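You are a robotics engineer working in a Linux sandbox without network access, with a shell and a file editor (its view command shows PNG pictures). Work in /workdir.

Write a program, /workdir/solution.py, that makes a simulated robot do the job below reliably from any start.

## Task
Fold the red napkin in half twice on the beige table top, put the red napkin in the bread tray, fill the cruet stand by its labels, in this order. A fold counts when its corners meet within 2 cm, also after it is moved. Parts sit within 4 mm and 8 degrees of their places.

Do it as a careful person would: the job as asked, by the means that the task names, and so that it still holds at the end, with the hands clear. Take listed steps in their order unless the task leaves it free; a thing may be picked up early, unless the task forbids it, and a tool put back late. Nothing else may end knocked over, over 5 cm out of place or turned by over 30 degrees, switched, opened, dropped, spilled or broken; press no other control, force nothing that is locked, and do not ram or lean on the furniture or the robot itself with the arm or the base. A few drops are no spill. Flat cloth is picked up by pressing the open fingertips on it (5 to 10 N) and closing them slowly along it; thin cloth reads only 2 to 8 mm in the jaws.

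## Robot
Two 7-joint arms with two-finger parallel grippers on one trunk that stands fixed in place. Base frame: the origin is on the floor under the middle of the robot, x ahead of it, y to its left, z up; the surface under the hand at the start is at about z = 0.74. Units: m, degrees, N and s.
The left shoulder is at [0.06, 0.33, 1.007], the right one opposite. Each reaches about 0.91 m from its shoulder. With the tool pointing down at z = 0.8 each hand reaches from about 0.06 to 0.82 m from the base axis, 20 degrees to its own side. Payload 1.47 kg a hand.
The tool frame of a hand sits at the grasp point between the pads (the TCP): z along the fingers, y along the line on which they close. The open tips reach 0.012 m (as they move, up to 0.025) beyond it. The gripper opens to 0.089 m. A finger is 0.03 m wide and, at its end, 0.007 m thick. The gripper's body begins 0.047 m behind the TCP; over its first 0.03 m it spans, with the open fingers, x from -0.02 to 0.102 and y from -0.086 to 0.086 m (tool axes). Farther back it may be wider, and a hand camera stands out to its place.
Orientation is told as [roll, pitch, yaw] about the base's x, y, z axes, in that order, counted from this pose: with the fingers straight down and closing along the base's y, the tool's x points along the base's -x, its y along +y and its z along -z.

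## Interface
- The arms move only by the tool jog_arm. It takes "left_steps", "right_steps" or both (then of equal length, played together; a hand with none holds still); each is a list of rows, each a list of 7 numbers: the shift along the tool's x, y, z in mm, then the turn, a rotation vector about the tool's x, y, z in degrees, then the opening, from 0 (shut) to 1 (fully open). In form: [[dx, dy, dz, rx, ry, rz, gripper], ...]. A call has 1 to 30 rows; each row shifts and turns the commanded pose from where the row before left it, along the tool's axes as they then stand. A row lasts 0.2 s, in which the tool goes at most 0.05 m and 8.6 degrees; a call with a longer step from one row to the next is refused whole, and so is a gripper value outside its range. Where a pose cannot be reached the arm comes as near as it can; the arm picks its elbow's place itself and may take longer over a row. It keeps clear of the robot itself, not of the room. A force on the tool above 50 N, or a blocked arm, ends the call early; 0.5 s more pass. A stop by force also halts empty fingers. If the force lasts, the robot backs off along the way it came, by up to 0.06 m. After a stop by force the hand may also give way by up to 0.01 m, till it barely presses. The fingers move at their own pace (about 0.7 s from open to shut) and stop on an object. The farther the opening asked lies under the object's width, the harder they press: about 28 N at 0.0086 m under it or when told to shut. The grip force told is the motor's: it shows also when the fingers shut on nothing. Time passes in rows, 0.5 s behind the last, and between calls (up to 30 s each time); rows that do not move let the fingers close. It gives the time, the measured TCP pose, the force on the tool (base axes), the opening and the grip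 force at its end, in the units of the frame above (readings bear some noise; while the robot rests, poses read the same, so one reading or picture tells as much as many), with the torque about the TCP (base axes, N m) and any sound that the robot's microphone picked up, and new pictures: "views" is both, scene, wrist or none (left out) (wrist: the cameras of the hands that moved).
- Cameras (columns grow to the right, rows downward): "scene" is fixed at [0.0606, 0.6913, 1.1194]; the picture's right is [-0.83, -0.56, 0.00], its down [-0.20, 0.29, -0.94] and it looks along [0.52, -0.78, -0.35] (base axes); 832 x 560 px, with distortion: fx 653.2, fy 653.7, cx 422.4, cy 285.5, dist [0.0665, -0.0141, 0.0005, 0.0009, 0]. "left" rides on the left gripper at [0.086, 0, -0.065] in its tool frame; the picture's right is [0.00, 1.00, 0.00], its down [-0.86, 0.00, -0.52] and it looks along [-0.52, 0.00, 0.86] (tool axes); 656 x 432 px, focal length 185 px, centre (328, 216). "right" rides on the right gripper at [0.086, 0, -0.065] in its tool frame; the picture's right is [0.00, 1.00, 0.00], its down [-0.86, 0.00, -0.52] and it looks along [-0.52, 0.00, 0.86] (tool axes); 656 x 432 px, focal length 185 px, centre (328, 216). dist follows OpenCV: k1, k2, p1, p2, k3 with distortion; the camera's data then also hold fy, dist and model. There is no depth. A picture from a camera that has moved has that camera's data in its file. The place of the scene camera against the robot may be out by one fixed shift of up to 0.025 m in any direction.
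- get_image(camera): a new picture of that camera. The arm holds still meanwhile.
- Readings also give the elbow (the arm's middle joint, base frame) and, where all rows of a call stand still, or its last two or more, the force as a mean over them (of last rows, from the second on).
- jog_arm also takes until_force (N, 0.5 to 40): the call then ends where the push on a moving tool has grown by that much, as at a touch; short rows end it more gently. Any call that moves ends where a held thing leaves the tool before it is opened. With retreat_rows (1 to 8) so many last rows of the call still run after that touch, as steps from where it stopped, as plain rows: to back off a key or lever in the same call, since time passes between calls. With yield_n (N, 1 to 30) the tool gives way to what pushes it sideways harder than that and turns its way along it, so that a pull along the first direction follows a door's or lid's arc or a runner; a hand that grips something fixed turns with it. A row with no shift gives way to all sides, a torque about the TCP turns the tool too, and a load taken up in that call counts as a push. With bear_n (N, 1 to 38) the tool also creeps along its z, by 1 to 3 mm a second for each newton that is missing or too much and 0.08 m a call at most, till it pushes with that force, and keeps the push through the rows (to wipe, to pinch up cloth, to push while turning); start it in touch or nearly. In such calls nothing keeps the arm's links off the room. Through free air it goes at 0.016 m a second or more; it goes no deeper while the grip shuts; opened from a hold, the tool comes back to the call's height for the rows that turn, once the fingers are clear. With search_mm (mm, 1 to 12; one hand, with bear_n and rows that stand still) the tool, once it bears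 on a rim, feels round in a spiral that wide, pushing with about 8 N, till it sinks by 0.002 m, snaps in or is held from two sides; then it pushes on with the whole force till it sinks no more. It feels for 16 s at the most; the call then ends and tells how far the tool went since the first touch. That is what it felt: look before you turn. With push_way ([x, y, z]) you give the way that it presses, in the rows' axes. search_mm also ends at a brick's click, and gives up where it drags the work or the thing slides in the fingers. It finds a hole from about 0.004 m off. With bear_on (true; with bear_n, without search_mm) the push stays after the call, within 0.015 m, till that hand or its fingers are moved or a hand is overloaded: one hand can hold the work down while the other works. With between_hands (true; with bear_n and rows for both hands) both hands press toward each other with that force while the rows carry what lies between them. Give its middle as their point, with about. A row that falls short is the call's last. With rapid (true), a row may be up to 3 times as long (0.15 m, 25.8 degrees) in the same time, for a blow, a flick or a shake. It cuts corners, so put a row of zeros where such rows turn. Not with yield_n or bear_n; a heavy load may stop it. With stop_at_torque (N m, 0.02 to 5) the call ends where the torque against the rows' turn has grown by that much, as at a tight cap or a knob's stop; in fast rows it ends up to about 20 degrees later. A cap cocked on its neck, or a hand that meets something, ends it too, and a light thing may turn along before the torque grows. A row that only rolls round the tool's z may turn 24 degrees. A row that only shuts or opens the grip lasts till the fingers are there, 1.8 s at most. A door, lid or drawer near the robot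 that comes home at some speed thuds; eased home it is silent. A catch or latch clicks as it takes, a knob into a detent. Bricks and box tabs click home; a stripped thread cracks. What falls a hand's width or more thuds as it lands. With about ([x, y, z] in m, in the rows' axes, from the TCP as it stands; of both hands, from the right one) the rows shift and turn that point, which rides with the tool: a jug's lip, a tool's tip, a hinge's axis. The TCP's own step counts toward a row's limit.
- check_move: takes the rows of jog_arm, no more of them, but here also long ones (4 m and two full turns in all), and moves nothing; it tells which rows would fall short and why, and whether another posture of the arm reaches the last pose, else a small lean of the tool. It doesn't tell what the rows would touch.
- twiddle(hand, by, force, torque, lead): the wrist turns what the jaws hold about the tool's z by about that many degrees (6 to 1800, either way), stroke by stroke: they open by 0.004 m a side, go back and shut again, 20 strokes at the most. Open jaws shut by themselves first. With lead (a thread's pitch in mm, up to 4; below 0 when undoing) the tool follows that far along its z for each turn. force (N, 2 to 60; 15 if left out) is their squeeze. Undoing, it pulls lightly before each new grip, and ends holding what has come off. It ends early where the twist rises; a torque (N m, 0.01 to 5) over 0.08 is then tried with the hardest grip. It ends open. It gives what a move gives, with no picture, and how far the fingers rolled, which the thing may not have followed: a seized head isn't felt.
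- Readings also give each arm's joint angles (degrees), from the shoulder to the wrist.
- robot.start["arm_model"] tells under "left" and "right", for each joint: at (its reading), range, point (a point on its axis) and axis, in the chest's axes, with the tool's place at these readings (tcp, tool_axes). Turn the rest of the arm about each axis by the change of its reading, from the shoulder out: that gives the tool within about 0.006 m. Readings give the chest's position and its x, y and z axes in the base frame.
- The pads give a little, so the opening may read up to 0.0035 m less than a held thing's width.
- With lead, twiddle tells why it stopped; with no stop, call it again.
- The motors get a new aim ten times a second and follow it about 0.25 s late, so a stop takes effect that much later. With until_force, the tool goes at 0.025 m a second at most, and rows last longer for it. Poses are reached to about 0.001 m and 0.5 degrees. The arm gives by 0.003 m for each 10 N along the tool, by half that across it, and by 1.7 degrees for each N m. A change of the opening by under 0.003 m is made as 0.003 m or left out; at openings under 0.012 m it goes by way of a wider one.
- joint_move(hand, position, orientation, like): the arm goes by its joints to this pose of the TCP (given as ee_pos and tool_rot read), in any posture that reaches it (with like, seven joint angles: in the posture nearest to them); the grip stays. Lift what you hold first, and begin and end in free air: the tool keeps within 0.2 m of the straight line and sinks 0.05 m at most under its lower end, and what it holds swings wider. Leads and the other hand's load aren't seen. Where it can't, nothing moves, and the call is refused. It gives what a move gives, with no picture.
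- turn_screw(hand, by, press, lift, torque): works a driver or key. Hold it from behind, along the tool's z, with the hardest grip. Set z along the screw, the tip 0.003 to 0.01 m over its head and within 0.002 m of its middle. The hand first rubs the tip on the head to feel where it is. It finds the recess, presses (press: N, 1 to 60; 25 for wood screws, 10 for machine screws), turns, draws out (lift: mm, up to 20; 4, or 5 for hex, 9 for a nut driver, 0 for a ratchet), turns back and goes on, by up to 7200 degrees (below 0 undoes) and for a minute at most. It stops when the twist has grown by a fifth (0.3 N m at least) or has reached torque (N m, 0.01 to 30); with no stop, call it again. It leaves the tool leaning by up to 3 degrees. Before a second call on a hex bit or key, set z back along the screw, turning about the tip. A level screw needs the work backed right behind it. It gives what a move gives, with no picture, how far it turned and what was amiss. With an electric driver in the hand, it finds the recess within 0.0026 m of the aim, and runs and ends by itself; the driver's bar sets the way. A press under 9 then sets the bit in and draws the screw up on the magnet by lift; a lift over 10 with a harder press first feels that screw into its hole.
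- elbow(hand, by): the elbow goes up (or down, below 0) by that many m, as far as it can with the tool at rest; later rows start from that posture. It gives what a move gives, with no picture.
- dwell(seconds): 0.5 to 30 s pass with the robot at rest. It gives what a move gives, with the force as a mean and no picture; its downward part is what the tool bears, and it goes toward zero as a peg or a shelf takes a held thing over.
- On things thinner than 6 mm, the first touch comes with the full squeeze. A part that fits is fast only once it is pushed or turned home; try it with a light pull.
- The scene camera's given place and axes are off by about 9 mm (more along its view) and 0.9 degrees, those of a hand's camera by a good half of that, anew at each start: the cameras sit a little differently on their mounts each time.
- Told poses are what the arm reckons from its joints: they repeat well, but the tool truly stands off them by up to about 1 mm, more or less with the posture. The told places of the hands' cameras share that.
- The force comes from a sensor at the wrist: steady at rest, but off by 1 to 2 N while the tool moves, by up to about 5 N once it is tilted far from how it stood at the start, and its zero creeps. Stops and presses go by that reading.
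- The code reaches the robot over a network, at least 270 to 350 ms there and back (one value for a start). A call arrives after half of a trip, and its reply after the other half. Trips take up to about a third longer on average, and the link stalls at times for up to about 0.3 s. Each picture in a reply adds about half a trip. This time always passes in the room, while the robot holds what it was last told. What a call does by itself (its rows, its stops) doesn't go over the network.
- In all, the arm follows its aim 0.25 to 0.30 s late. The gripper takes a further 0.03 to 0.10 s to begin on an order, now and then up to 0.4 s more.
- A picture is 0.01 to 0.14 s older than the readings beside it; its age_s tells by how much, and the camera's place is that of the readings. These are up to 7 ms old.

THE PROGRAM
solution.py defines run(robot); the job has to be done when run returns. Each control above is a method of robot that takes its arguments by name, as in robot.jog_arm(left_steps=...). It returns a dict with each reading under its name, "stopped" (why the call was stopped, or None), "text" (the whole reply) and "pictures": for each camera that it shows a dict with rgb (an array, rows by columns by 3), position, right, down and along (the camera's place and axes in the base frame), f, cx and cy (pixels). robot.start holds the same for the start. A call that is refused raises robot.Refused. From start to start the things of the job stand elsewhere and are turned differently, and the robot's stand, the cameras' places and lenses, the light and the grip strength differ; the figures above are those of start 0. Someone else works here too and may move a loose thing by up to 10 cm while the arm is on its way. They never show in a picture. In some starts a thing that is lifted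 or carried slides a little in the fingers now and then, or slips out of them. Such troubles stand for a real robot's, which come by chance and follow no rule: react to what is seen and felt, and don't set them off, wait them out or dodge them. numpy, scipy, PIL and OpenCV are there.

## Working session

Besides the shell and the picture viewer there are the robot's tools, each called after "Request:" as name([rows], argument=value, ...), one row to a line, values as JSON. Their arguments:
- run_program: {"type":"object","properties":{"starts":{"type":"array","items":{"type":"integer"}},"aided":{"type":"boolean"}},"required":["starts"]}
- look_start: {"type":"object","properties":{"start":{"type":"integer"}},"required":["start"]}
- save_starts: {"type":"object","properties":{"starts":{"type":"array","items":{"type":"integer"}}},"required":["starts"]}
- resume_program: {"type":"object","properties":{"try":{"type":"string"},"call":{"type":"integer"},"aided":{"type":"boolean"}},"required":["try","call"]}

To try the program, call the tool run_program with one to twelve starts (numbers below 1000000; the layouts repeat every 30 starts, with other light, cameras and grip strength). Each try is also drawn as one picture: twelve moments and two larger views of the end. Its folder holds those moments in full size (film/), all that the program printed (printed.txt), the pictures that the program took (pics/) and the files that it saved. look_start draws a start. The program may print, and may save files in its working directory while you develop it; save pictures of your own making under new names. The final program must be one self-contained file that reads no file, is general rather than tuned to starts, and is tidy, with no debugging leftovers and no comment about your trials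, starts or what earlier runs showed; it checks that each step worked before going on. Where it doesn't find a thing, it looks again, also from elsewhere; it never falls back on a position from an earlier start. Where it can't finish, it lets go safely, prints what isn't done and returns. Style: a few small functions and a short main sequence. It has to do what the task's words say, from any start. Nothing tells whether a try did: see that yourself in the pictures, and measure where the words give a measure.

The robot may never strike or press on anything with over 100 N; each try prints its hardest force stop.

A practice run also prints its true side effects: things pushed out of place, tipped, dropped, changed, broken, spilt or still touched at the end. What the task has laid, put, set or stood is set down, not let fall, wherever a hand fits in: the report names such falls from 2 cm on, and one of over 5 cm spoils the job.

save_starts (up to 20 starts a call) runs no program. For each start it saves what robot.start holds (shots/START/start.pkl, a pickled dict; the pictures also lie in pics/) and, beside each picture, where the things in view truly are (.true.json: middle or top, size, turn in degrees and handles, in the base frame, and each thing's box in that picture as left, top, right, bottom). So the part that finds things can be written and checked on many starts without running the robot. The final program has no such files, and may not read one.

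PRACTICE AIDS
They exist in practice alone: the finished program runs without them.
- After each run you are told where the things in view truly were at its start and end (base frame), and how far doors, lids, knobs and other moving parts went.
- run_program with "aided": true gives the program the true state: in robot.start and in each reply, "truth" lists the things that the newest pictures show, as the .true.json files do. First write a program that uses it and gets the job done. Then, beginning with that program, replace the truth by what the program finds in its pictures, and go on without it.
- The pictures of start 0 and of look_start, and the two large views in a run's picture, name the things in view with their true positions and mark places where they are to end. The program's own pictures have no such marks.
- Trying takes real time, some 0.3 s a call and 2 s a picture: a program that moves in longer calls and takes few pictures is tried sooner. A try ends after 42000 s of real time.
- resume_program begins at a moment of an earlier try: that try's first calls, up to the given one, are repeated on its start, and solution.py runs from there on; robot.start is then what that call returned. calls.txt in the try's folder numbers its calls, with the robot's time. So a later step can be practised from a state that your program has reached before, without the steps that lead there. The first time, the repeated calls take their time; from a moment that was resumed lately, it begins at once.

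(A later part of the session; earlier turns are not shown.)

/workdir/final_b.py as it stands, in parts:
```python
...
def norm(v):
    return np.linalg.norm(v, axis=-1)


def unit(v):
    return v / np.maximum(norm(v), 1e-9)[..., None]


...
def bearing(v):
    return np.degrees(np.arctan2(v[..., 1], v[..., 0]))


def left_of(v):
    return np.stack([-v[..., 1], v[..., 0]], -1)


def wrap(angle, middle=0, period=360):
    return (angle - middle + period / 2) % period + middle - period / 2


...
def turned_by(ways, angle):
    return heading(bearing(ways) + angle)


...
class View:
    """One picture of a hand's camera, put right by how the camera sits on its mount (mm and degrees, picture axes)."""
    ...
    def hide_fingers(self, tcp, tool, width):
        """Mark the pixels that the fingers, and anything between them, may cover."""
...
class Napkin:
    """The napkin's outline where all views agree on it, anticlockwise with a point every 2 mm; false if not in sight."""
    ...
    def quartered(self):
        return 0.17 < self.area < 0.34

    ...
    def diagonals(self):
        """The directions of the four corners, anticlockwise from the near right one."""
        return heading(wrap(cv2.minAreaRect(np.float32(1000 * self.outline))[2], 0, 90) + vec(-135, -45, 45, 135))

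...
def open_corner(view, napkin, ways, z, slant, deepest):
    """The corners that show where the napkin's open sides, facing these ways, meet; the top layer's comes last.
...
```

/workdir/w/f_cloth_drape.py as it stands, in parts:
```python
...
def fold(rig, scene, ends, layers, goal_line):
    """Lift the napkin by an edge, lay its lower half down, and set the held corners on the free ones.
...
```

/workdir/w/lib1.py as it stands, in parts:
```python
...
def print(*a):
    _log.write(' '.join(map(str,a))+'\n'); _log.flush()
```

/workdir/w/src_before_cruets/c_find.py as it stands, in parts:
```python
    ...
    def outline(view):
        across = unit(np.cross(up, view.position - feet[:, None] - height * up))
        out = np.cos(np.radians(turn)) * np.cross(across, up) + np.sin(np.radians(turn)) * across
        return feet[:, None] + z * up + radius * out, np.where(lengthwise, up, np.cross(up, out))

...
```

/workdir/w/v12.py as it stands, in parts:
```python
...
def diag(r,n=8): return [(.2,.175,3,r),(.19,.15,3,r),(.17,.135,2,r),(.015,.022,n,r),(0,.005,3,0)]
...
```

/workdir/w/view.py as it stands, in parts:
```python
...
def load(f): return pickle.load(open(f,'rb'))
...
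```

```bash
cd /workdir; cat > w/t51.py <<'EOF'
import sys;sys.path.insert(0,'w')
from t47 import *
from scipy.spatial.transform import Rotation
def one(f):
    d=pickle.load(open(f,'rb'));n=d['truth'].get('red napkin')
    if not n or 'own_corners' not in n: return None
    c=np.array(n['own_corners']);true=S.norm(c[:,None]-c).max()
    L=d['last'];T=Rotation.from_euler('xyz',L['left_tool_rot'],degrees=True).as_matrix()@S.DOWN;tcp=np.array(L['left_ee_pos'])
    sh=d['shift']; sh=np.r_[sh,np.zeros(6-len(sh))]
    v=S.View(d['pic'],sh).hide_fingers(tcp,T,L['left_grip_width'])
    mid=np.array(n['centre'][:2]) if 'centre' in n else np.array(n['corners']).mean(0)[:2]
    tray=d['truth'].get('bread tray');intray=bool(tray) and S.norm(np.array(tray['centre'][:2])-mid)<.08
    z=S.TABLE_Z+.003+.004*intray
    nap=S.Napkin([v],mid,z)
    if not nap.quartered(): return dict(f=f,true=true,seen=.32,tray=intray)
    along=S.unit(T[:2,0]);side=S.left_of(along)*np.sign((tcp[:2]-nap.outline.mean(0))@S.left_of(along))
    ways=np.array([along,side]);ways=S.turned_by(ways,S.wrap(S.bearing(nap.diagonals()[0])+45-S.bearing(ways[0]),0,90))
    out=dict(f=f,true=true,tray=intray,ways=ways,outline=nap.outline,c=c)
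    for sl in (.2,.35,.5,1):
        k=S.open_corner(v,nap,ways,z,sl,.034 if intray else .053);out[sl]=k
    out['seen']=S.norm(out[.2][:,None]-out[.2]).max()
    return out
if __name__=='__main__':
    fs=sorted(glob.glob('runs/03[4-9]_start*/shot_*_left_inspect.pkl')+glob.glob('runs/04[0-4]_start*/shot_*_left_inspect.pkl'))
    print(len(fs))
    with Pool(2) as p: R=[r for r in p.map(one,fs) if r]
    pickle.dump(R,open('w/t51.pkl','wb'))
    for t in (False,True):
        print('tray' if t else 'table')
        for r in sorted([r for r in R if r['tray']==t and r['seen']<.05],key=lambda r:r['seen']):
            q=(r['outline']@r['ways'].T)
            print(r['f'][5:27],'true',round(1000*r['true']),'seen',[round(1000*S.norm(r[s][:,None]-r[s]).max()) for s in (.2,.35,.5,1)],((r[.2][:2]-r[.2][2])@r['ways'].T*1000).round().astype(int).tolist(),'ext',(1000*np.ptp(q,axis=0)).round())
EOF
time OMP_NUM_THREADS=1 timeout 250 python3 w/t51.py
```

```text
517
table
039_start875/shot_105_ true 24 seen [2, 2, 2, 1] [[0, -1], [-1, 0]] ext [198. 179.]
037_start811/shot_527_ true 52 seen [2, 2, 2, 3] [[0, -2], [-1, 0]] ext [121. 178.]
039_start888/shot_140_ true 24 seen [2, 2, 2, 1] [[0, -1], [-1, 0]] ext [186. 180.]
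039_start888/shot_158_ true 23 seen [2, 2, 2, 2] [[1, -1], [0, 0]] ext [187. 178.]
039_start888/shot_149_ true 24 seen [2, 2, 1, 1] [[0, 0], [-1, 1]] ext [188. 178.]
039_start870/shot_198_ true 19 seen [2, 2, 2, 1] [[0, 1], [-1, 2]] ext [184. 175.]
040_start915/shot_106_ true 19 seen [2, 2, 2, 2] [[-1, -2], [-2, -1]] ext [185. 176.]
039_start871/shot_390_ true 27 seen [2, 2, 2, 2] [[0, -2], [-1, -1]] ext [185. 181.]
039_start870/shot_204_ true 16 seen [3, 2, 2, 2] [[-1, -2], [-3, 0]] ext [182. 177.]
039_start881/shot_228_ true 14 seen [4, 4, 1, 1] [[0, -3], [-3, 0]] ext [184. 181.]
039_start871/shot_381_ true 28 seen [4, 4, 4, 2] [[1, -3], [-2, -1]] ext [183. 182.]
039_start888/shot_164_ true 23 seen [4, 2, 2, 1] [[1, -1], [-2, 1]] ext [188. 178.]
039_start881/shot_204_ true 14 seen [4, 4, 4, 3] [[-1, -3], [-4, 0]] ext [183. 183.]
035_start752/shot_566_ true 41 seen [4, 2, 2, 2] [[1, -4], [-1, -1]] ext [183. 195.]
037_start810/shot_320_ true 18 seen [4, 3, 3, 2] [[-1, -4], [-3, -1]] ext [166. 176.]
039_start871/shot_399_ true 28 seen [4, 4, 3, 3] [[3, -3], [0, 0]] ext [186. 181.]
035_start765/shot_509_ true 32 seen [4, 4, 3, 3] [[-1, 1], [-3, 3]] ext [180. 188.]
039_start875/shot_114_ true 24 seen [5, 5, 4, 4] [[1, -5], [-2, -2]] ext [200. 179.]
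039_start881/shot_213_ true 14 seen [5, 5, 5, 4] [[5, -2], [2, 0]] ext [184. 181.]
036_start782/shot_733_ true 37 seen [5, 5, 5, 3] [[1, -5], [-2, -3]] ext [179. 203.]
039_start884/shot_156_ true 16 seen [5, 3, 3, 3] [[-1, -5], [-5, -1]] ext [186. 175.]
039_start871/shot_405_ true 30 seen [5, 5, 3, 3] [[2, -4], [-3, -1]] ext [189. 181.]
039_start881/shot_222_ true 13 seen [5, 2, 2, 1] [[1, -4], [-2, 0]] ext [183. 181.]
039_start884/shot_150_ true 16 seen [6, 3, 3, 3] [[-1, -4], [-5, 0]] ext [184. 175.]
039_start884/shot_141_ true 16 seen [6, 6, 4, 6] [[-1, -5], [-5, -2]] ext [185. 173.]
038_start840/shot_144_ true 26 seen [6, 6, 6, 4] [[3, -5], [0, -2]] ext [188. 185.]
035_start763/shot_840_ true 20 seen [6, 6, 6, 6] [[4, 4], [1, 6]] ext [195. 165.]
037_start811/shot_518_ true 51 seen [6, 6, 5, 5] [[-2, 2], [-4, 5]] ext [121. 177.]
039_start870/shot_189_ true 17 seen [7, 7, 6, 6] [[1, 4], [-1, 7]] ext [182. 178.]
035_start764/shot_887_ true 14 seen [7, 6, 4, 2] [[0, -4], [-6, 0]] ext [169. 139.]
039_start875/shot_120_ true 24 seen [7, 7, 7, 6] [[3, -7], [-3, -3]] ext [201. 179.]
042_start961/shot_194_ true 12 seen [7, 6, 6, 6] [[-2, 4], [-4, 6]] ext [179. 179.]
035_start759/shot_282_ true 36 seen [8, 6, 5, 1] [[4, -6], [-1, 0]] ext [199. 169.]
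037_start810/shot_157_ true 33 seen [8, 8, 9, 7] [[3, -5], [-3, -1]] ext [176. 171.]
041_start943/shot_157_ true 24 seen [8, 8, 6, 6] [[-2, 4], [-4, 7]] ext [190. 181.]
038_start841/shot_360_ true 100 seen [9, 6, 6, 7] [[-3, -4], [-7, 4]] ext [180. 190.]
036_start793/shot_281_ true 20 seen [9, 6, 5, 4] [[-1, -5], [-9, -1]] ext [179. 178.]
039_start874/shot_132_ true 14 seen [10, 10, 10, 7] [[-2, -6], [-9, 0]] ext [176. 180.]
038_start841/shot_355_ true 99 seen [10, 6, 6, 4] [[-2, -6], [-6, 3]] ext [180. 190.]
036_start793/shot_266_ true 34 seen [10, 3, 3, 3] [[1, -3], [-8, 0]] ext [191. 191.]
038_start867/shot_172_ true 32 seen [10, 9, 9, 9] [[9, -4], [7, -1]] ext [188. 184.]
041_start941/shot_146_ true 24 seen [10, 10, 10, 10] [[-2, 8], [-4, 10]] ext [195. 183.]
038_start851/shot_373_ true 49 seen [11, 12, 12, 12] [[7, 7], [5, 10]] ext [192. 188.]
036_start785/shot_156_ true 17 seen [11, 11, 11, 7] [[1, -4], [-6, 6]] ext [177. 179.]
040_start907/shot_099_ true 19 seen [11, 9, 9, 6] [[0, -11], [-5, -6]] ext [183. 183.]
041_start946/shot_131_ true 19 seen [11, 10, 10, 7] [[-2, -3], [-6, 8]] ext [183. 183.]
038_start840/shot_412_ true 32 seen [12, 6, 6, 6] [[-2, -5], [-11, -2]] ext [187. 179.]
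036_start784/shot_520_ true 44 seen [12, 12, 10, 4] [[0, -8], [-9, 0]] ext [182. 180.]
041_start943/shot_182_ true 14 seen [12, 6, 6, 6] [[0, 5], [-7, 9]] ext [178. 183.]
036_start791/shot_190_ true 16 seen [12, 12, 12, 12] [[8, 7], [6, 10]] ext [173. 177.]
036_start784/shot_361_ true 29 seen [12, 7, 8, 6] [[1, -7], [-10, -1]] ext [171. 177.]
036_start786/shot_699_ true 12 seen [12, 11, 11, 7] [[1, -11], [-6, 0]] ext [170. 196.]
042_start965/shot_168_ true 14 seen [12, 12, 11, 11] [[-1, 9], [-3, 12]] ext [183. 177.]
041_start937/shot_137_ true 23 seen [13, 12, 12, 12] [[12, -2], [10, 0]] ext [192. 193.]
039_start870/shot_180_ true 16 seen [13, 11, 3, 3] [[-2, -3], [-13, 2]] ext [181. 178.]
041_start937/shot_121_ true 23 seen [13, 4, 6, 6] [[-2, -12], [-8, 0]] ext [196. 192.]
039_start884/shot_324_ true 19 seen [13, 13, 11, 9] [[10, -6], [-1, 1]] ext [185. 185.]
039_start874/shot_117_ true 16 seen [13, 11, 8, 6] [[-2, -11], [-7, 1]] ext [177. 183.]
039_start874/shot_126_ true 16 seen [13, 11, 5, 4] [[-3, -5], [-13, 2]] ext [176. 177.]
037_start827/shot_496_ true 41 seen [13, 6, 6, 8] [[0, -12], [-6, 0]] ext [186. 182.]
040_start922/shot_473_ true 22 seen [14, 14, 5, 4] [[-2, 1], [-13, 6]] ext [190. 171.]
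035_start754/shot_636_ true 47 seen [14, 14, 14, 10] [[8, -6], [-4, 1]] ext [178. 187.]
041_start935/shot_134_ true 17 seen [15, 15, 14, 14] [[14, -2], [12, 0]] ext [184. 176.]
039_start874/shot_108_ true 18 seen [15, 13, 11, 11] [[-2, -3], [-10, 9]] ext [181. 188.]
037_start810/shot_166_ true 40 seen [15, 13, 13, 6] [[1, -9], [-10, 1]] ext [178. 171.]
035_start750/shot_771_ true 40 seen [15, 14, 14, 12] [[8, 1], [1, 14]] ext [178. 175.]
041_start935/shot_150_ true 19 seen [15, 15, 15, 14] [[15, 1], [14, 2]] ext [179. 179.]
036_start784/shot_344_ true 16 seen [15, 14, 14, 6] [[1, -10], [-10, 1]] ext [178. 181.]
041_start937/shot_153_ true 21 seen [16, 16, 15, 15] [[16, -2], [13, 0]] ext [186. 191.]
039_start884/shot_315_ true 18 seen [16, 16, 16, 11] [[10, -8], [-2, 1]] ext [187. 187.]
040_start900/shot_523_ true 37 seen [16, 14, 14, 10] [[9, -8], [-5, 0]] ext [181. 204.]
038_start856/shot_164_ true 15 seen [16, 15, 15, 9] [[8, -8], [-5, 1]] ext [187. 187.]
039_start883/shot_258_ true 35 seen [16, 12, 12, 11] [[10, -13], [-4, -6]] ext [191. 192.]
035_start750/shot_518_ true 41 seen [16, 15, 14, 13] [[11, -10], [-3, -2]] ext [187. 183.]
040_start901/shot_117_ true 30 seen [16, 16, 16, 15] [[10, 10], [0, 16]] ext [183. 189.]
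040_start916/shot_612_ true 26 seen [16, 16, 9, 7] [[-2, -3], [-13, 9]] ext [184. 179.]
039_start887/shot_132_ true 26 seen [16, 16, 13, 9] [[8, -8], [-6, 1]] ext [185. 186.]
038_start853/shot_504_ true 105 seen [17, 13, 13, 8] [[7, -9], [-6, 1]] ext [179. 168.]
036_start785/shot_138_ true 30 seen [17, 8, 8, 6] [[1, -16], [-5, -3]] ext [184. 181.]
040_start911/shot_664_ true 20 seen [17, 10, 7, 8] [[0, -10], [-7, 6]] ext [178. 187.]
037_start811/shot_172_ true 103 seen [17, 15, 15, 13] [[-2, -1], [-11, 13]] ext [156. 190.]
036_start783/shot_700_ true 37 seen [17, 17, 4, 3] [[-1, -4], [-16, 4]] ext [181. 185.]
036_start782/shot_177_ true 17 seen [17, 15, 15, 4] [[14, -2], [3, 10]] ext [173. 195.]
035_start773/shot_251_ true 26 seen [17, 15, 2, 1] [[2, 0], [-14, 6]] ext [176. 186.]
039_start873/shot_301_ true 49 seen [17, 14, 12, 6] [[2, -12], [-10, 0]] ext [203. 181.]
040_start900/shot_121_ true 25 seen [17, 16, 16, 9] [[9, -14], [-3, -2]] ext [195. 187.]
036_start802/shot_314_ true 22 seen [17, 15, 14, 14] [[0, 0], [-8, 15]] ext [168. 185.]
041_start943/shot_198_ true 20 seen [17, 17, 16, 12] [[3, 4], [-6, 16]] ext [170. 194.]
039_start884/shot_330_ true 19 seen [17, 14, 14, 9] [[10, -10], [-4, 0]] ext [185. 188.]
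039_start884/shot_132_ true 17 seen [18, 5, 8, 6] [[-2, -5], [-18, 0]] ext [184. 177.]
041_start935/shot_166_ true 22 seen [18, 17, 17, 17] [[18, 1], [15, 5]] ext [178. 184.]
040_start923/shot_644_ true 23 seen [18, 18, 17, 8] [[9, -15], [-4, -3]] ext [187. 184.]
035_start752/shot_787_ true 24 seen [18, 11, 11, 11] [[11, -1], [-6, 7]] ext [186. 176.]
040_start919/shot_742_ true 43 seen [19, 15, 15, 10] [[-2, -8], [-12, 8]] ext [193. 179.]
036_start802/shot_685_ true 20 seen [19, 11, 11, 10] [[12, -7], [-5, 0]] ext [175. 182.]
042_start973/shot_304_ true 24 seen [19, 13, 12, 7] [[-2, -11], [-12, 5]] ext [190. 181.]
041_start941/shot_187_ true 19 seen [19, 19, 15, 13] [[16, -10], [0, 0]] ext [186. 185.]
039_start883/shot_276_ true 32 seen [19, 9, 10, 8] [[10, -10], [-6, 0]] ext [192. 187.]
038_start862/shot_386_ true 63 seen [19, 19, 19, 19] [[6, 17], [3, 19]] ext [182. 178.]
039_start883/shot_267_ true 32 seen [19, 12, 10, 8] [[11, -11], [-6, 0]] ext [192. 187.]
039_start884/shot_306_ true 19 seen [19, 19, 19, 11] [[11, -10], [-5, 1]] ext [185. 188.]
040_start900/shot_518_ true 37 seen [20, 17, 17, 15] [[16, -6], [-3, 0]] ext [181. 202.]
039_start883/shot_282_ true 34 seen [20, 17, 13, 11] [[11, -10], [-6, 0]] ext [192. 190.]
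039_start871/shot_211_ true 46 seen [21, 21, 21, 4] [[0, 0], [-14, 15]] ext [188. 187.]
035_start763/shot_126_ true 33 seen [21, 19, 18, 17] [[-2, -3], [-9, 17]] ext [188. 193.]
040_start905/shot_538_ true 30 seen [21, 21, 17, 12] [[10, -13], [-6, 0]] ext [185. 192.]
036_start781/shot_183_ true 36 seen [21, 12, 13, 11] [[11, -6], [-8, 1]] ext [182. 184.]
035_start765/shot_693_ true 28 seen [21, 21, 21, 3] [[0, 1], [-17, 13]] ext [179. 179.]
035_start754/shot_119_ true 25 seen [21, 21, 20, 14] [[10, -5], [-4, 11]] ext [184. 179.]
041_start941/shot_171_ true 20 seen [21, 17, 11, 11] [[14, -10], [-5, 1]] ext [188. 184.]
039_start871/shot_202_ true 47 seen [22, 22, 20, 12] [[0, 0], [-15, 15]] ext [189. 186.]
036_start798/shot_243_ true 39 seen [22, 22, 21, 21] [[6, 19], [3, 22]] ext [164. 202.]
039_start871/shot_217_ true 48 seen [22, 20, 20, 10] [[0, -4], [-14, 12]] ext [188. 187.]
035_start763/shot_131_ true 32 seen [22, 6, 6, 7] [[-1, -22], [-8, -3]] ext [188. 192.]
038_start846/shot_543_ true 21 seen [22, 22, 22, 7] [[0, -4], [-16, 11]] ext [183. 179.]
035_start762/shot_260_ true 23 seen [22, 22, 22, 17] [[16, -9], [1, 7]] ext [185. 183.]
035_start750/shot_766_ true 40 seen [22, 22, 22, 21] [[10, 9], [1, 22]] ext [179. 175.]
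040_start923/shot_494_ true 18 seen [22, 19, 15, 7] [[11, -16], [-4, 0]] ext [187. 182.]
036_start781/shot_200_ true 33 seen [23, 23, 24, 24] [[20, 12], [17, 14]] ext [188. 193.]
040_start905/shot_533_ true 30 seen [23, 22, 15, 14] [[14, -12], [-6, 0]] ext [184. 193.]
040_start923/shot_639_ true 24 seen [23, 23, 23, 13] [[16, -13], [-4, 0]] ext [185. 181.]
035_start765/shot_688_ true 29 seen [24, 22, 22, 4] [[0, 2], [-18, 15]] ext [180. 177.]
040_start905/shot_676_ true 32 seen [24, 24, 24, 9] [[9, -7], [-10, 8]] ext [181. 188.]
035_start762/shot_265_ true 24 seen [24, 24, 24, 14] [[13, -8], [-4, 8]] ext [184. 184.]
038_start864/shot_350_ true 24 seen [24, 23, 3, 3] [[8, -22], [-2, 0]] ext [192. 192.]
039_start887/shot_156_ true 20 seen [24, 9, 9, 8] [[12, -19], [-3, 0]] ext [185. 183.]
039_start887/shot_150_ true 19 seen [24, 10, 10, 10] [[11, -21], [-1, 0]] ext [182. 183.]
040_start900/shot_116_ true 25 seen [25, 22, 15, 14] [[16, -14], [-6, -2]] ext [195. 187.]
040_start900/shot_723_ true 45 seen [25, 25, 25, 25] [[25, -3], [23, -2]] ext [185. 178.]
035_start750/shot_513_ true 42 seen [25, 21, 19, 19] [[18, -12], [-5, -3]] ext [189. 182.]
038_start846/shot_538_ true 22 seen [25, 23, 22, 8] [[0, -5], [-17, 14]] ext [182. 179.]
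039_start871/shot_193_ true 50 seen [25, 23, 23, 13] [[1, -5], [-15, 15]] ext [188. 188.]
038_start865/shot_354_ true 23 seen [25, 6, 6, 6] [[5, 0], [-18, 10]] ext [187. 188.]
038_start846/shot_533_ true 25 seen [25, 25, 22, 11] [[0, -8], [-17, 11]] ext [182. 182.]
035_start761/shot_213_ true 190 seen [26, 26, 26, 6] [[20, -11], [2, 8]] ext [182. 191.]
036_start793/shot_478_ true 33 seen [26, 26, 26, 8] [[-2, 5], [-20, 17]] ext [175. 185.]
040_start911/shot_659_ true 24 seen [27, 16, 16, 15] [[-1, -7], [-8, 18]] ext [178. 181.]
037_start810/shot_329_ true 36 seen [27, 26, 26, 6] [[8, -23], [-8, 0]] ext [181. 181.]
039_start887/shot_141_ true 19 seen [27, 23, 9, 8] [[12, -24], [-2, -2]] ext [183. 184.]
036_start782/shot_418_ true 29 seen [27, 27, 25, 12] [[15, -15], [-7, 0]] ext [196. 188.]
035_start773/shot_837_ true 27 seen [27, 27, 27, 4] [[13, -17], [-2, 6]] ext [186. 185.]
035_start761/shot_218_ true 190 seen [27, 26, 26, 4] [[13, -13], [-5, 8]] ext [178. 194.]
042_start978/shot_152_ true 25 seen [27, 16, 16, 4] [[-1, -6], [-26, 6]] ext [187. 185.]
035_start773/shot_842_ true 28 seen [28, 28, 28, 8] [[10, -17], [-6, 5]] ext [186. 184.]
039_start873/shot_277_ true 50 seen [28, 26, 13, 7] [[10, -21], [-6, 1]] ext [204. 188.]
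036_start798/shot_219_ true 45 seen [28, 27, 28, 28] [[13, 23], [11, 26]] ext [192. 214.]
035_start761/shot_208_ true 190 seen [28, 28, 24, 6] [[20, -13], [1, 7]] ext [183. 190.]
035_start764/shot_143_ true 25 seen [28, 27, 25, 3] [[0, -6], [-23, 10]] ext [179. 199.]
035_start764/shot_304_ true 38 seen [28, 28, 10, 10] [[0, 9], [-21, 19]] ext [187. 200.]
036_start782/shot_400_ true 35 seen [29, 28, 3, 3] [[8, -26], [-5, 0]] ext [189. 191.]
039_start875/shot_096_ true 26 seen [30, 9, 8, 8] [[9, -6], [-19, 4]] ext [195. 185.]
039_start873/shot_295_ true 48 seen [30, 10, 10, 6] [[3, -27], [-10, 0]] ext [204. 181.]
035_start764/shot_299_ true 41 seen [31, 30, 16, 15] [[4, 13], [-18, 25]] ext [184. 200.]
036_start781/shot_399_ true 28 seen [31, 29, 43, 42] [[26, 12], [-2, 26]] ext [185. 190.]
036_start802/shot_668_ true 28 seen [32, 25, 25, 47] [[20, -25], [3, 0]] ext [183. 181.]
041_start946/shot_147_ true 34 seen [32, 32, 31, 27] [[32, -1], [25, 8]] ext [177. 194.]
035_start764/shot_869_ true 30 seen [32, 30, 25, 12] [[-2, -10], [-23, 14]] ext [184. 184.]
035_start773/shot_649_ true 33 seen [32, 32, 29, 12] [[10, -9], [-16, 10]] ext [187. 198.]
035_start752/shot_168_ true 38 seen [33, 29, 29, 14] [[13, -9], [-14, 9]] ext [187. 180.]
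035_start761/shot_454_ true 25 seen [33, 27, 27, 6] [[10, -5], [-18, 12]] ext [177. 190.]
035_start752/shot_163_ true 39 seen [33, 31, 27, 26] [[23, -10], [-4, 9]] ext [191. 178.]
040_start902/shot_626_ true 73 seen [33, 31, 29, 7] [[14, -28], [-6, -2]] ext [192. 195.]
037_start839/shot_291_ true 56 seen [33, 28, 8, 6] [[4, -30], [-11, -1]] ext [205. 183.]
035_start764/shot_631_ true 32 seen [33, 33, 32, 6] [[0, -5], [-28, 14]] ext [183. 199.]
035_start761/shot_902_ true 43 seen [33, 31, 31, 6] [[0, -7], [-28, 12]] ext [182. 184.]
035_start764/shot_864_ true 32 seen [34, 32, 32, 12] [[-2, -10], [-22, 17]] ext [184. 183.]
036_start793/shot_461_ true 32 seen [34, 24, 24, 12] [[28, -16], [9, 12]] ext [180. 183.]
035_start773/shot_128_ true 38 seen [34, 31, 15, 13] [[7, -4], [-24, 12]] ext [186. 214.]
040_start923/shot_377_ true 31 seen [35, 5, 4, 4] [[0, -5], [-33, 5]] ext [185. 173.]
041_start946/shot_163_ true 35 seen [35, 36, 36, 34] [[35, 1], [20, 12]] ext [184. 187.]
036_start785/shot_362_ true 32 seen [35, 35, 33, 17] [[14, -12], [-14, 8]] ext [183. 182.]
< truncated lines 174-288 >
...[14, -4], [13, 0]] ext [176. 177.]
039_start887/shot_201_ true 29 seen [15, 12, 11, 10] [[12, -2], [4, 11]] ext [173. 175.]
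039_start884/shot_181_ true 16 seen [15, 15, 15, 15] [[15, -2], [13, -1]] ext [183. 184.]
041_start937/shot_172_ true 20 seen [15, 15, 15, 14] [[15, -2], [14, 0]] ext [185. 190.]
035_start761/shot_473_ true 15 seen [15, 15, 15, 17] [[11, 5], [6, 14]] ext [170. 203.]
038_start867/shot_200_ true 19 seen [15, 15, 15, 10] [[13, -7], [9, 0]] ext [178. 176.]
038_start865/shot_381_ true 9 seen [15, 15, 15, 15] [[15, 3], [13, 6]] ext [175. 176.]
035_start752/shot_592_ true 39 seen [15, 13, 13, 11] [[11, -7], [-3, -1]] ext [184. 179.]
041_start941/shot_206_ true 16 seen [15, 14, 14, 13] [[15, -1], [11, 5]] ext [181. 176.]
039_start884/shot_190_ true 17 seen [15, 15, 15, 14] [[15, 2], [12, 4]] ext [182. 183.]
035_start763/shot_159_ true 14 seen [15, 8, 8, 7] [[0, 5], [-11, 11]] ext [179. 174.]
036_start782/shot_444_ true 25 seen [15, 14, 14, 6] [[-2, -11], [-10, 1]] ext [173. 168.]
042_start961/shot_213_ true 17 seen [16, 15, 15, 14] [[1, 7], [-5, 15]] ext [172. 175.]
036_start802/shot_346_ true 23 seen [16, 16, 16, 14] [[-3, 10], [-6, 14]] ext [167. 184.]
035_start754/shot_901_ true 35 seen [16, 16, 16, 15] [[15, -4], [12, -2]] ext [193. 186.]
035_start764/shot_162_ true 19 seen [16, 16, 16, 14] [[15, -1], [2, 8]] ext [190. 182.]
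039_start884/shot_347_ true 14 seen [16, 16, 16, 11] [[10, -10], [-1, 0]] ext [178. 193.]
035_start750/shot_808_ true 42 seen [16, 17, 17, 17] [[15, 6], [12, 8]] ext [184. 178.]
039_start884/shot_173_ true 16 seen [16, 15, 15, 15] [[16, -3], [14, 0]] ext [183. 183.]
038_start867/shot_195_ true 20 seen [16, 16, 16, 12] [[15, -6], [10, 0]] ext [179. 176.]
038_start851/shot_414_ true 19 seen [16, 15, 15, 14] [[15, -7], [13, -3]] ext [189. 180.]
041_start943/shot_217_ true 19 seen [16, 18, 18, 17] [[14, 8], [12, 11]] ext [177. 188.]
035_start773/shot_861_ true 36 seen [16, 16, 16, 16] [[4, 15], [0, 16]] ext [182. 191.]
039_start874/shot_177_ true 12 seen [16, 7, 5, 4] [[0, -9], [-13, 0]] ext [173. 168.]
038_start867/shot_190_ true 20 seen [17, 16, 13, 12] [[15, -7], [10, 0]] ext [179. 176.]
039_start874/shot_149_ true 12 seen [17, 12, 12, 3] [[4, -7], [-7, 5]] ext [172. 180.]
036_start782/shot_203_ true 18 seen [17, 17, 17, 15] [[-3, -4], [-12, 10]] ext [175. 192.]
037_start832/shot_584_ true 26 seen [17, 7, 7, 7] [[9, -11], [3, 5]] ext [198. 192.]
036_start798/shot_272_ true 40 seen [17, 17, 13, 6] [[0, -11], [-11, 1]] ext [176. 166.]
038_start865/shot_386_ true 6 seen [17, 17, 17, 16] [[17, -2], [14, 0]] ext [177. 178.]
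037_start812/shot_203_ true 21 seen [17, 17, 17, 16] [[16, 4], [12, 10]] ext [180. 187.]
037_start839/shot_396_ true 18 seen [17, 15, 12, 11] [[0, -5], [-8, 11]] ext [191. 184.]
036_start791/shot_210_ true 16 seen [17, 16, 16, 5] [[16, -5], [10, 2]] ext [182. 179.]
037_start839/shot_405_ true 28 seen [17, 16, 12, 8] [[0, -11], [-15, -2]] ext [193. 172.]
039_start883/shot_307_ true 36 seen [18, 18, 16, 16] [[15, -9], [13, -6]] ext [193. 192.]
039_start887/shot_190_ true 28 seen [18, 16, 16, 14] [[15, -9], [0, 0]] ext [180. 185.]
035_start764/shot_328_ true 22 seen [18, 16, 15, 15] [[12, 9], [-5, 16]] ext [191. 193.]
040_start901/shot_142_ true 26 seen [18, 18, 18, 17] [[18, 3], [15, 6]] ext [191. 182.]
037_start827/shot_329_ true 16 seen [18, 16, 14, 8] [[7, -10], [-9, -1]] ext [200. 177.]
039_start874/shot_172_ true 12 seen [18, 12, 5, 3] [[2, -9], [-11, 4]] ext [169. 173.]
040_start900/shot_543_ true 34 seen [18, 17, 15, 15] [[16, -6], [-2, 0]] ext [182. 202.]
040_start913/shot_655_ true 33 seen [19, 19, 18, 18] [[17, 7], [14, 10]] ext [184. 194.]
035_start750/shot_803_ true 41 seen [19, 19, 19, 19] [[13, 12], [11, 15]] ext [181. 176.]
041_start946/shot_191_ true 46 seen [19, 14, 14, 14] [[14, -5], [-4, 1]] ext [198. 181.]
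042_start965/shot_187_ true 21 seen [19, 19, 19, 19] [[12, 15], [9, 17]] ext [171. 182.]
039_start887/shot_196_ true 29 seen [19, 18, 17, 16] [[16, -7], [-2, 1]] ext [181. 183.]
037_start832/shot_338_ true 32 seen [19, 18, 17, 16] [[-1, 15], [-6, 18]] ext [193. 192.]
037_start825/shot_169_ true 20 seen [19, 10, 6, 3] [[6, -14], [-3, 3]] ext [168. 168.]
036_start802/shot_341_ true 24 seen [19, 18, 18, 18] [[-4, 16], [-6, 18]] ext [167. 185.]
039_start873/shot_327_ true 35 seen [19, 13, 12, 8] [[0, -15], [-14, -2]] ext [177. 189.]
038_start856/shot_191_ true 20 seen [19, 18, 16, 12] [[0, -4], [-12, 12]] ext [176. 171.]
038_start856/shot_187_ true 20 seen [20, 18, 18, 14] [[13, -11], [-4, -2]] ext [182. 187.]
037_start811/shot_411_ true 38 seen [20, 20, 20, 6] [[6, -14], [-8, 0]] ext [182. 189.]
036_start781/shot_240_ true 27 seen [20, 20, 20, 19] [[20, 0], [15, 3]] ext [193. 195.]
040_start901/shot_137_ true 34 seen [20, 20, 20, 20] [[14, 13], [12, 16]] ext [192. 186.]
036_start781/shot_235_ true 27 seen [20, 20, 20, 20] [[20, 2], [19, 3]] ext [195. 196.]
040_start923/shot_669_ true 19 seen [20, 18, 17, 11] [[12, -14], [-4, -1]] ext [185. 185.]
038_start840/shot_161_ true 25 seen [20, 14, 14, 14] [[14, -1], [-6, 5]] ext [184. 189.]
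035_start773/shot_667_ true 28 seen [20, 20, 18, 14] [[16, -5], [-1, 7]] ext [188. 194.]
037_start812/shot_218_ true 22 seen [20, 10, 10, 8] [[-1, -12], [-9, 6]] ext [155. 193.]
035_start752/shot_442_ true 25 seen [20, 20, 16, 16] [[10, 1], [-9, 10]] ext [178. 185.]
037_start810/shot_361_ true 55 seen [20, 17, 17, 6] [[-2, -16], [-14, 0]] ext [164. 212.]
036_start782/shot_198_ true 17 seen [20, 20, 20, 30] [[14, 10], [0, 20]] ext [181. 192.]
037_start815/shot_569_ true 24 seen [20, 20, 17, 10] [[6, 4], [-11, 15]] ext [210. 177.]
042_start973/shot_323_ true 23 seen [21, 21, 21, 20] [[20, -6], [13, -2]] ext [187. 192.]
035_start773/shot_672_ true 30 seen [21, 21, 21, 13] [[14, -5], [-3, 7]] ext [189. 193.]
037_start827/shot_170_ true 25 seen [21, 21, 21, 20] [[-3, 17], [-5, 20]] ext [174. 187.]
039_start875/shot_137_ true 19 seen [21, 11, 11, 11] [[12, -6], [-8, 0]] ext [187. 191.]
036_start781/shot_230_ true 27 seen [21, 20, 20, 20] [[21, 1], [16, 4]] ext [195. 195.]
035_start752/shot_612_ true 31 seen [21, 21, 21, 24] [[21, -2], [19, -1]] ext [186. 176.]
040_start919/shot_762_ true 27 seen [21, 22, 22, 21] [[18, 11], [-1, 18]] ext [188. 179.]
038_start856/shot_182_ true 19 seen [21, 19, 16, 14] [[14, -11], [-4, -2]] ext [182. 187.]
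036_start781/shot_225_ true 27 seen [21, 21, 21, 21] [[21, 2], [17, 6]] ext [195. 196.]
036_start798/shot_263_ true 41 seen [21, 21, 22, 22] [[9, 18], [7, 20]] ext [175. 211.]
039_start883/shot_299_ true 34 seen [22, 20, 18, 16] [[17, -13], [11, -6]] ext [187. 190.]
035_start752/shot_447_ true 19 seen [22, 20, 18, 3] [[4, 0], [-15, 10]] ext [173. 186.]
038_start851/shot_404_ true 31 seen [22, 22, 20, 21] [[21, -6], [18, -3]] ext [192. 183.]
039_start883/shot_315_ true 35 seen [22, 17, 17, 15] [[16, -14], [12, -6]] ext [192. 193.]
035_start764/shot_655_ true 19 seen [22, 20, 20, 4] [[-2, -10], [-18, 5]] ext [187. 202.]
040_start923/shot_664_ true 21 seen [22, 21, 21, 18] [[17, -14], [-2, -2]] ext [189. 183.]
039_start875/shot_145_ true 19 seen [22, 10, 10, 10] [[11, -7], [-10, 0]] ext [188. 189.]
035_start750/shot_552_ true 41 seen [22, 22, 20, 12] [[14, -14], [-5, -1]] ext [193. 182.]
035_start754/shot_138_ true 28 seen [22, 22, 22, 22] [[22, 3], [20, 6]] ext [189. 182.]
036_start802/shot_727_ true 21 seen [22, 19, 19, 10] [[9, -9], [-7, 6]] ext [156. 200.]
037_start825/shot_165_ true 20 seen [22, 10, 8, 7] [[1, -19], [-9, 1]] ext [172. 173.]
036_start802/shot_722_ true 23 seen [22, 22, 22, 2] [[15, -7], [0, 9]] ext [160. 199.]
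037_start827/shot_185_ true 29 seen [23, 22, 13, 8] [[-6, -19], [-22, -3]] ext [170. 179.]
037_start825/shot_344_ true 15 seen [23, 17, 17, 17] [[-1, 15], [-11, 20]] ext [174. 181.]
039_start871/shot_250_ true 22 seen [23, 21, 6, 4] [[-2, -6], [-20, 8]] ext [189. 179.]
036_start782/shot_208_ true 22 seen [23, 21, 21, 16] [[-1, -6], [-18, 10]] ext [178. 194.]
038_start851/shot_409_ true 26 seen [23, 23, 23, 24] [[11, 19], [8, 22]] ext [188. 184.]
038_start851/shot_399_ true 32 seen [23, 22, 22, 22] [[22, -5], [20, -2]] ext [190. 183.]
035_start763/shot_154_ true 21 seen [23, 23, 14, 12] [[-2, 10], [-15, 17]] ext [177. 181.]
037_start821/shot_285_ true 38 seen [23, 20, 18, 16] [[18, -10], [-4, -2]] ext [170. 172.]
035_start752/shot_597_ true 29 seen [23, 23, 23, 23] [[23, -3], [21, 0]] ext [181. 176.]
035_start764/shot_650_ true 21 seen [23, 23, 23, 10] [[3, 1], [-14, 18]] ext [183. 209.]
035_start754/shot_437_ true 13 seen [24, 23, 23, 22] [[24, 0], [20, 4]] ext [178. 176.]
035_start763/shot_858_ true 24 seen [24, 24, 22, 17] [[18, -15], [3, 0]] ext [178. 181.]
035_start751/shot_400_ true 20 seen [24, 22, 20, 1] [[1, -4], [-17, 10]] ext [183. 190.]
035_start750/shot_547_ true 42 seen [24, 22, 20, 11] [[14, -15], [-6, -1]] ext [189. 181.]
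036_start802/shot_336_ true 27 seen [24, 24, 24, 22] [[0, 21], [-2, 24]] ext [166. 185.]
035_start750/shot_557_ true 41 seen [24, 22, 22, 11] [[14, -15], [-5, -1]] ext [190. 181.]
039_start883/shot_321_ true 35 seen [24, 18, 17, 15] [[16, -12], [-5, -2]] ext [193. 195.]
039_start871/shot_256_ true 22 seen [24, 22, 8, 6] [[-2, -4], [-22, 9]] ext [190. 180.]
035_start762/shot_284_ true 29 seen [24, 24, 24, 23] [[24, -1], [21, 1]] ext [198. 181.]
036_start802/shot_717_ true 23 seen [24, 24, 20, 3] [[17, -8], [1, 10]] ext [160. 199.]
035_start752/shot_602_ true 30 seen [24, 24, 24, 22] [[24, -2], [19, 0]] ext [181. 177.]
039_start871/shot_242_ true 21 seen [25, 25, 6, 4] [[-2, -5], [-21, 10]] ext [191. 181.]
036_start782/shot_213_ true 23 seen [25, 25, 25, 6] [[24, -7], [7, 10]] ext [179. 194.]
035_start773/shot_147_ true 41 seen [25, 23, 23, 17] [[24, -7], [14, 6]] ext [191. 190.]
037_start827/shot_333_ true 16 seen [25, 22, 22, 4] [[10, -23], [-8, -6]] ext [174. 178.]
038_start841/shot_378_ true 26 seen [25, 24, 24, 25] [[25, -2], [23, 2]] ext [173. 179.]
040_start907/shot_119_ true 6 seen [25, 10, 7, 6] [[-3, -23], [-11, 0]] ext [172. 174.]
037_start832/shot_327_ true 30 seen [25, 25, 27, 27] [[-2, 22], [-4, 25]] ext [199. 187.]
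035_start752/shot_607_ true 30 seen [25, 25, 25, 25] [[25, -2], [16, 0]] ext [184. 177.]
037_start811/shot_396_ true 27 seen [25, 16, 16, 15] [[16, -9], [-7, 0]] ext [189. 180.]
036_start793/shot_513_ true 34 seen [26, 26, 26, 0] [[-1, -8], [-18, 12]] ext [180. 186.]
042_start978/shot_171_ true 33 seen [26, 25, 25, 18] [[26, -4], [17, 10]] ext [191. 185.]
039_start871/shot_234_ true 23 seen [26, 23, 5, 6] [[-2, -6], [-22, 10]] ext [190. 182.]
038_start853/shot_525_ true 25 seen [26, 25, 25, 17] [[-1, -2], [-16, 19]] ext [174. 175.]
039_start887/shot_181_ true 27 seen [27, 27, 27, 26] [[25, -8], [0, 0]] ext [189. 185.]
035_start752/shot_187_ true 26 seen [27, 25, 25, 19] [[19, -6], [-4, 8]] ext [191. 177.]
040_start905/shot_696_ true 32 seen [27, 25, 25, 14] [[14, -18], [-7, -1]] ext [197. 190.]
035_start752/shot_197_ true 28 seen [27, 27, 12, 7] [[16, -9], [-6, 5]] ext [185. 172.]
036_start782/shot_218_ true 25 seen [27, 25, 25, 27] [[25, -6], [5, 12]] ext [178. 194.]
035_start763/shot_149_ true 27 seen [27, 27, 26, 15] [[-2, 13], [-16, 22]] ext [177. 187.]
035_start761/shot_921_ true 41 seen [27, 19, 16, 15] [[18, -12], [8, 13]] ext [172. 178.]
035_start752/shot_192_ true 27 seen [27, 25, 20, 16] [[14, -10], [-8, 4]] ext [184. 173.]
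037_start815/shot_557_ true 29 seen [27, 28, 12, 10] [[5, -26], [-8, -2]] ext [197. 196.]
040_start919/shot_767_ true 31 seen [27, 27, 27, 27] [[19, 19], [0, 25]] ext [182. 184.]
040_start905/shot_701_ true 34 seen [27, 26, 26, 10] [[8, -9], [-11, 10]] ext [195. 192.]
035_start765/shot_712_ true 43 seen [28, 28, 28, 27] [[27, 8], [23, 12]] ext [191. 187.]
036_start793/shot_517_ true 34 seen [28, 26, 25, 0] [[0, -20], [-20, 0]] ext [183. 170.]
038_start853/shot_521_ true 25 seen [28, 26, 26, 19] [[21, -5], [-4, 9]] ext [182. 177.]
041_start935/shot_185_ true 18 seen [28, 13, 10, 6] [[8, -24], [-7, 0]] ext [154. 169.]
036_start782/shot_222_ true 25 seen [28, 27, 17, 17] [[20, -13], [-5, 0]] ext [186. 166.]
039_start887/shot_173_ true 26 seen [28, 26, 26, 24] [[24, -6], [-3, 3]] ext [186. 185.]
040_start919/shot_772_ true 28 seen [29, 32, 32, 32] [[20, 19], [-7, 28]] ext [181. 185.]
035_start750/shot_542_ true 44 seen [29, 29, 26, 22] [[22, -12], [-4, 2]] ext [192. 183.]
040_start900/shot_141_ true 32 seen [29, 28, 28, 14] [[26, -12], [12, 8]] ext [197. 192.]
040_start919/shot_777_ true 30 seen [29, 29, 26, 26] [[21, 17], [-5, 29]] ext [184. 185.]
037_start821/shot_154_ true 25 seen [30, 15, 12, 8] [[1, -30], [-15, -6]] ext [163. 178.]
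037_start827/shot_315_ true 27 seen [30, 20, 20, 18] [[23, -9], [-6, 1]] ext [198. 177.]
038_start841/shot_383_ true 38 seen [30, 30, 30, 6] [[11, 9], [-6, 30]] ext [182. 198.]
035_start752/shot_437_ true 33 seen [30, 25, 18, 18] [[20, -2], [-7, 13]] ext [185. 184.]
037_start832/shot_342_ true 32 seen [31, 25, 7, 6] [[-1, -6], [-28, 8]] ext [187. 170.]
035_start754/shot_432_ true 18 seen [31, 31, 31, 30] [[31, 4], [29, 10]] ext [183. 178.]
037_start821/shot_139_ true 32 seen [32, 31, 31, 30] [[31, -5], [13, 0]] ext [173. 178.]
036_start781/shot_220_ true 31 seen [32, 32, 32, 31] [[30, 11], [23, 14]] ext [200. 195.]
036_start793/shot_508_ true 41 seen [32, 31, 31, 0] [[0, 6], [-17, 27]] ext [179. 186.]
035_start752/shot_806_ true 29 seen [32, 32, 32, 32] [[30, 13], [29, 14]] ext [188. 183.]
035_start764/shot_323_ true 40 seen [32, 32, 33, 33] [[24, 22], [7, 30]] ext [185. 190.]
040_start900/shot_743_ true 49 seen [33, 25, 25, 23] [[22, -7], [-10, 2]] ext [184. 181.]
035_start750/shot_798_ true 42 seen [33, 33, 33, 24] [[30, 15], [28, 16]] ext [184. 178.]
040_start922/shot_493_ true 31 seen [34, 38, 38, 38] [[28, -11], [-2, 6]] ext [197. 179.]
037_start810/shot_346_ true 34 seen [35, 34, 34, 7] [[7, -11], [-13, 18]] ext [183. 194.]
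035_start761/shot_926_ true 38 seen [36, 35, 35, 13] [[-2, -16], [-33, 3]] ext [166. 175.]
035_start750/shot_537_ true 47 seen [37, 28, 28, 26] [[28, -16], [-6, -2]] ext [192. 183.]
035_start765/shot_368_ true 40 seen [39, 39, 14, 8] [[8, -27], [-11, 8]] ext [195. 207.]
035_start754/shot_655_ true 40 seen [40, 40, 40, 21] [[26, -4], [-9, 17]] ext [179. 185.]
040_start922/shot_498_ true 39 seen [41, 40, 40, 21] [[29, -6], [-1, 22]] ext [196. 178.]
036_start785/shot_414_ true 39 seen [42, 42, 6, 6] [[16, -36], [-4, 1]] ext [175. 179.]
038_start841/shot_387_ true 38 seen [42, 40, 28, 33] [[30, -1], [-9, 15]] ext [190. 172.]
040_start900/shot_758_ true 44 seen [42, 42, 23, 14] [[14, -10], [-25, 8]] ext [183. 192.]
037_start821/shot_281_ true 38 seen [44, 41, 41, 11] [[22, -32], [-1, 6]] ext [172. 170.]
040_start900/shot_753_ true 45 seen [44, 44, 23, 11] [[15, -13], [-24, 8]] ext [183. 192.]
040_start900/shot_547_ true 34 seen [45, 43, 43, 23] [[25, -8], [-12, 18]] ext [189. 175.]
040_start900/shot_748_ true 45 seen [46, 26, 19, 19] [[16, -11], [-27, 5]] ext [184. 187.]
real	0m20.087s
user	0m34.262s
sys	0m3.091s
```

```bash
cd /workdir; cat > w/t52.py <<'EOF'
import pickle,numpy as np,re
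R=[r for r in pickle.load(open('w/t51.pkl','rb')) if r['seen']<.032]
nrm=lambda v:np.linalg.norm(v,axis=-1)
gap=lambda k:1000*nrm(k[:,None]-k).max()
def feats(r):
    W=r['ways'];q=1000*r['outline']@W.T;k=1000*r[.2]@W.T;outer=k[:2].max(0);q=q-outer;top=k[2]-outer
    band=lambda a,b:-q[(q[:,1]<-a)&(q[:,1]>-b),0].min() if ((q[:,1]<-a)&(q[:,1]>-b)).any() else 0
    wide=lambda a,b:-q[(q[:,0]<-a)&(q[:,0]>-b),1].min()
    c=1000*r['c'][:,:2]@W.T-outer
    return dict(g2=gap(r[.2]),g35=gap(r[.35]),g5=gap(r[.5]),g1=gap(r[1]),tx=-top[0],ty=-top[1],L=-q[:,0].min(),Lh=band(-20,50),Lc=band(120,220),Wd=-q[:,1].min(),Wo=wide(-20,50),Wm=wide(50,100),
      out0=q[:,0].max(),out1=q[:,1].max()),c
for r in R:
    r['F'],r['q']=feats(r);r['g']=r['f'][5:17];r['run']=int(r['f'][5:8]);r['n']=int(re.findall(r'shot_(\d+)',r['f'])[0])
for r in R:
    r['w']=1/sum(o['g']==r['g'] and o['tray']==r['tray'] and abs(o['n']-r['n'])<45 for o in R)
pickle.dump(R,open('w/t52.pkl','wb'))
def auc(s,y,w):
    P,N=y,~y;d=(s[P][:,None]<s[N])+.5*(s[P][:,None]==s[N]);ww=w[P][:,None]*w[N];return (d*ww).sum()/ww.sum()
def logit(X,y,w):
    X=np.c_[X,np.ones(len(X))];b=np.zeros(X.shape[1])
    for _ in range(30):
        p=1/(1+np.exp(-X@b));H=(X.T*(w*p*(1-p)))@X+np.diag([2]*(X.shape[1]-1)+[1e-6]);b+=np.linalg.solve(H,X.T@(w*(y-p))-np.r_[2*b[:-1],0])
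    return b
import itertools
for tray in (False,True):
    D=[r for r in R if r['tray']==tray];y=np.array([r['true']<=.0205 for r in D]);w=np.array([r['w'] for r in D]);G=np.array([r['g'] for r in D])
    names=list(D[0]['F']);X=np.array([[r['F'][n] for n in names] for r in D])
    for n in ('L','Lh','Lc'): X[:,names.index(n)]=np.clip(X[:,names.index(n)],172,205)
    for n in ('Wd','Wo','Wm'): X[:,names.index(n)]=np.clip(X[:,names.index(n)],160,200)
    X=X-X.mean(0)
    print('tray',tray,len(D),round(w.sum()),round(w[y].sum()))
    print({n:round(auc(X[:,i],y,w),2) for i,n in enumerate(names)})
    res=[]
    U=np.unique(G);fold={g:i%6 for i,g in enumerate(U)};fo=np.array([fold[g] for g in G])
    for k in (2,3,4):
        for I in itertools.combinations(range(len(names)),k):
            if I[0]>2 or I[1]<3: continue
            s=np.zeros(len(D))
            for f in range(6):
                b=logit(X[fo!=f][:,I],y[fo!=f],w[fo!=f]);s[fo==f]=-np.c_[X[fo==f][:,I],np.ones((fo==f).sum())]@b
            res.append((round(auc(s,y,w),3),k,[names[i] for i in I],logit(X[:,I],y,w).round(2).tolist()))
    for k in (2,3,4):
        for x in sorted([x for x in res if x[1]==k],reverse=True)[:4]: print('  ',x)
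EOF
time OMP_NUM_THREADS=1 timeout 200 python3 w/t52.py
```

```text
tray False 155 85 23
{'g2': np.float64(0.72), 'g35': np.float64(0.69), 'g5': np.float64(0.64), 'g1': np.float64(0.59), 'tx': np.float64(0.56), 'ty': np.float64(0.57), 'L': np.float64(0.69), 'Lh': np.float64(0.68), 'Lc': np.float64(0.65), 'Wd': np.float64(0.62), 'Wo': np.float64(0.52), 'Wm': np.float64(0.64), 'out0': np.float64(0.39), 'out1': np.float64(0.55)}
   (np.float64(0.748), 2, ['g2', 'Lc'], [-0.12, -0.29, -1.42])
   (np.float64(0.733), 2, ['g35', 'Lc'], [-0.12, -0.27, -1.38])
   (np.float64(0.721), 2, ['g35', 'L'], [-0.11, -0.11, -1.29])
   (np.float64(0.718), 2, ['g2', 'L'], [-0.1, -0.1, -1.28])
   (np.float64(0.775), 3, ['g35', 'L', 'Lc'], [-0.13, -0.1, -0.27, -1.53])
   (np.float64(0.769), 3, ['g2', 'L', 'Lc'], [-0.12, -0.09, -0.28, -1.54])
   (np.float64(0.768), 3, ['g35', 'Lh', 'Lc'], [-0.13, -0.09, -0.28, -1.54])
   (np.float64(0.767), 3, ['g2', 'Lh', 'Lc'], [-0.12, -0.08, -0.29, -1.54])
   (np.float64(0.79), 4, ['g2', 'Lc', 'Wo', 'Wm'], [-0.12, -0.32, 0.15, -0.19, -1.68])
   (np.float64(0.789), 4, ['g35', 'L', 'Lc', 'Wm'], [-0.11, -0.1, -0.33, -0.07, -1.7])
   (np.float64(0.786), 4, ['g35', 'Lh', 'Lc', 'Wm'], [-0.11, -0.09, -0.34, -0.07, -1.7])
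   (np.float64(0.786), 4, ['g2', 'L', 'Lc', 'Wm'], [-0.09, -0.09, -0.33, -0.07, -1.67])
tray True 230 96 36
{'g2': np.float64(0.73), 'g35': np.float64(0.76), 'g5': np.float64(0.73), 'g1': np.float64(0.69), 'tx': np.float64(0.65), 'ty': np.float64(0.56), 'L': np.float64(0.69), 'Lh': np.float64(0.68), 'Lc': np.float64(0.58), 'Wd': np.float64(0.65), 'Wo': np.float64(0.59), 'Wm': np.float64(0.68), 'out0': np.float64(0.48), 'out1': np.float64(0.53)}
   (np.float64(0.774), 2, ['g35', 'out1'], [-0.16, -0.2, -0.66])
   (np.float64(0.763), 2, ['g35', 'Lh'], [-0.13, -0.07, -0.65])
   (np.float64(0.761), 2, ['g35', 'L'], [-0.13, -0.06, -0.66])
   (np.float64(0.753), 2, ['g2', 'out1'], [-0.15, -0.22, -0.61])
   (np.float64(0.781), 3, ['g35', 'Wm', 'out1'], [-0.14, -0.07, -0.25, -0.61])
   (np.float64(0.78), 3, ['g35', 'out0', 'out1'], [-0.18, -0.2, -0.23, -0.7])
   (np.float64(0.78), 3, ['g2', 'Wm', 'out1'], [-0.13, -0.07, -0.28, -0.55])
   (np.float64(0.779), 3, ['g35', 'L', 'out1'], [-0.15, -0.05, -0.17, -0.67])
   (np.float64(0.792), 4, ['g35', 'L', 'out0', 'out1'], [-0.16, -0.07, -0.26, -0.2, -0.73])
   (np.float64(0.789), 4, ['g35', 'Wm', 'out0', 'out1'], [-0.16, -0.07, -0.22, -0.28, -0.66])
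   (np.float64(0.789), 4, ['g35', 'Lh', 'out0', 'out1'], [-0.16, -0.07, -0.26, -0.2, -0.72])
   (np.float64(0.786), 4, ['g2', 'g1', 'Wm', 'out1'], [-0.11, -0.05, -0.07, -0.27, -0.56])
real	0m5.666s
user	0m5.643s
sys	0m0.020s
```

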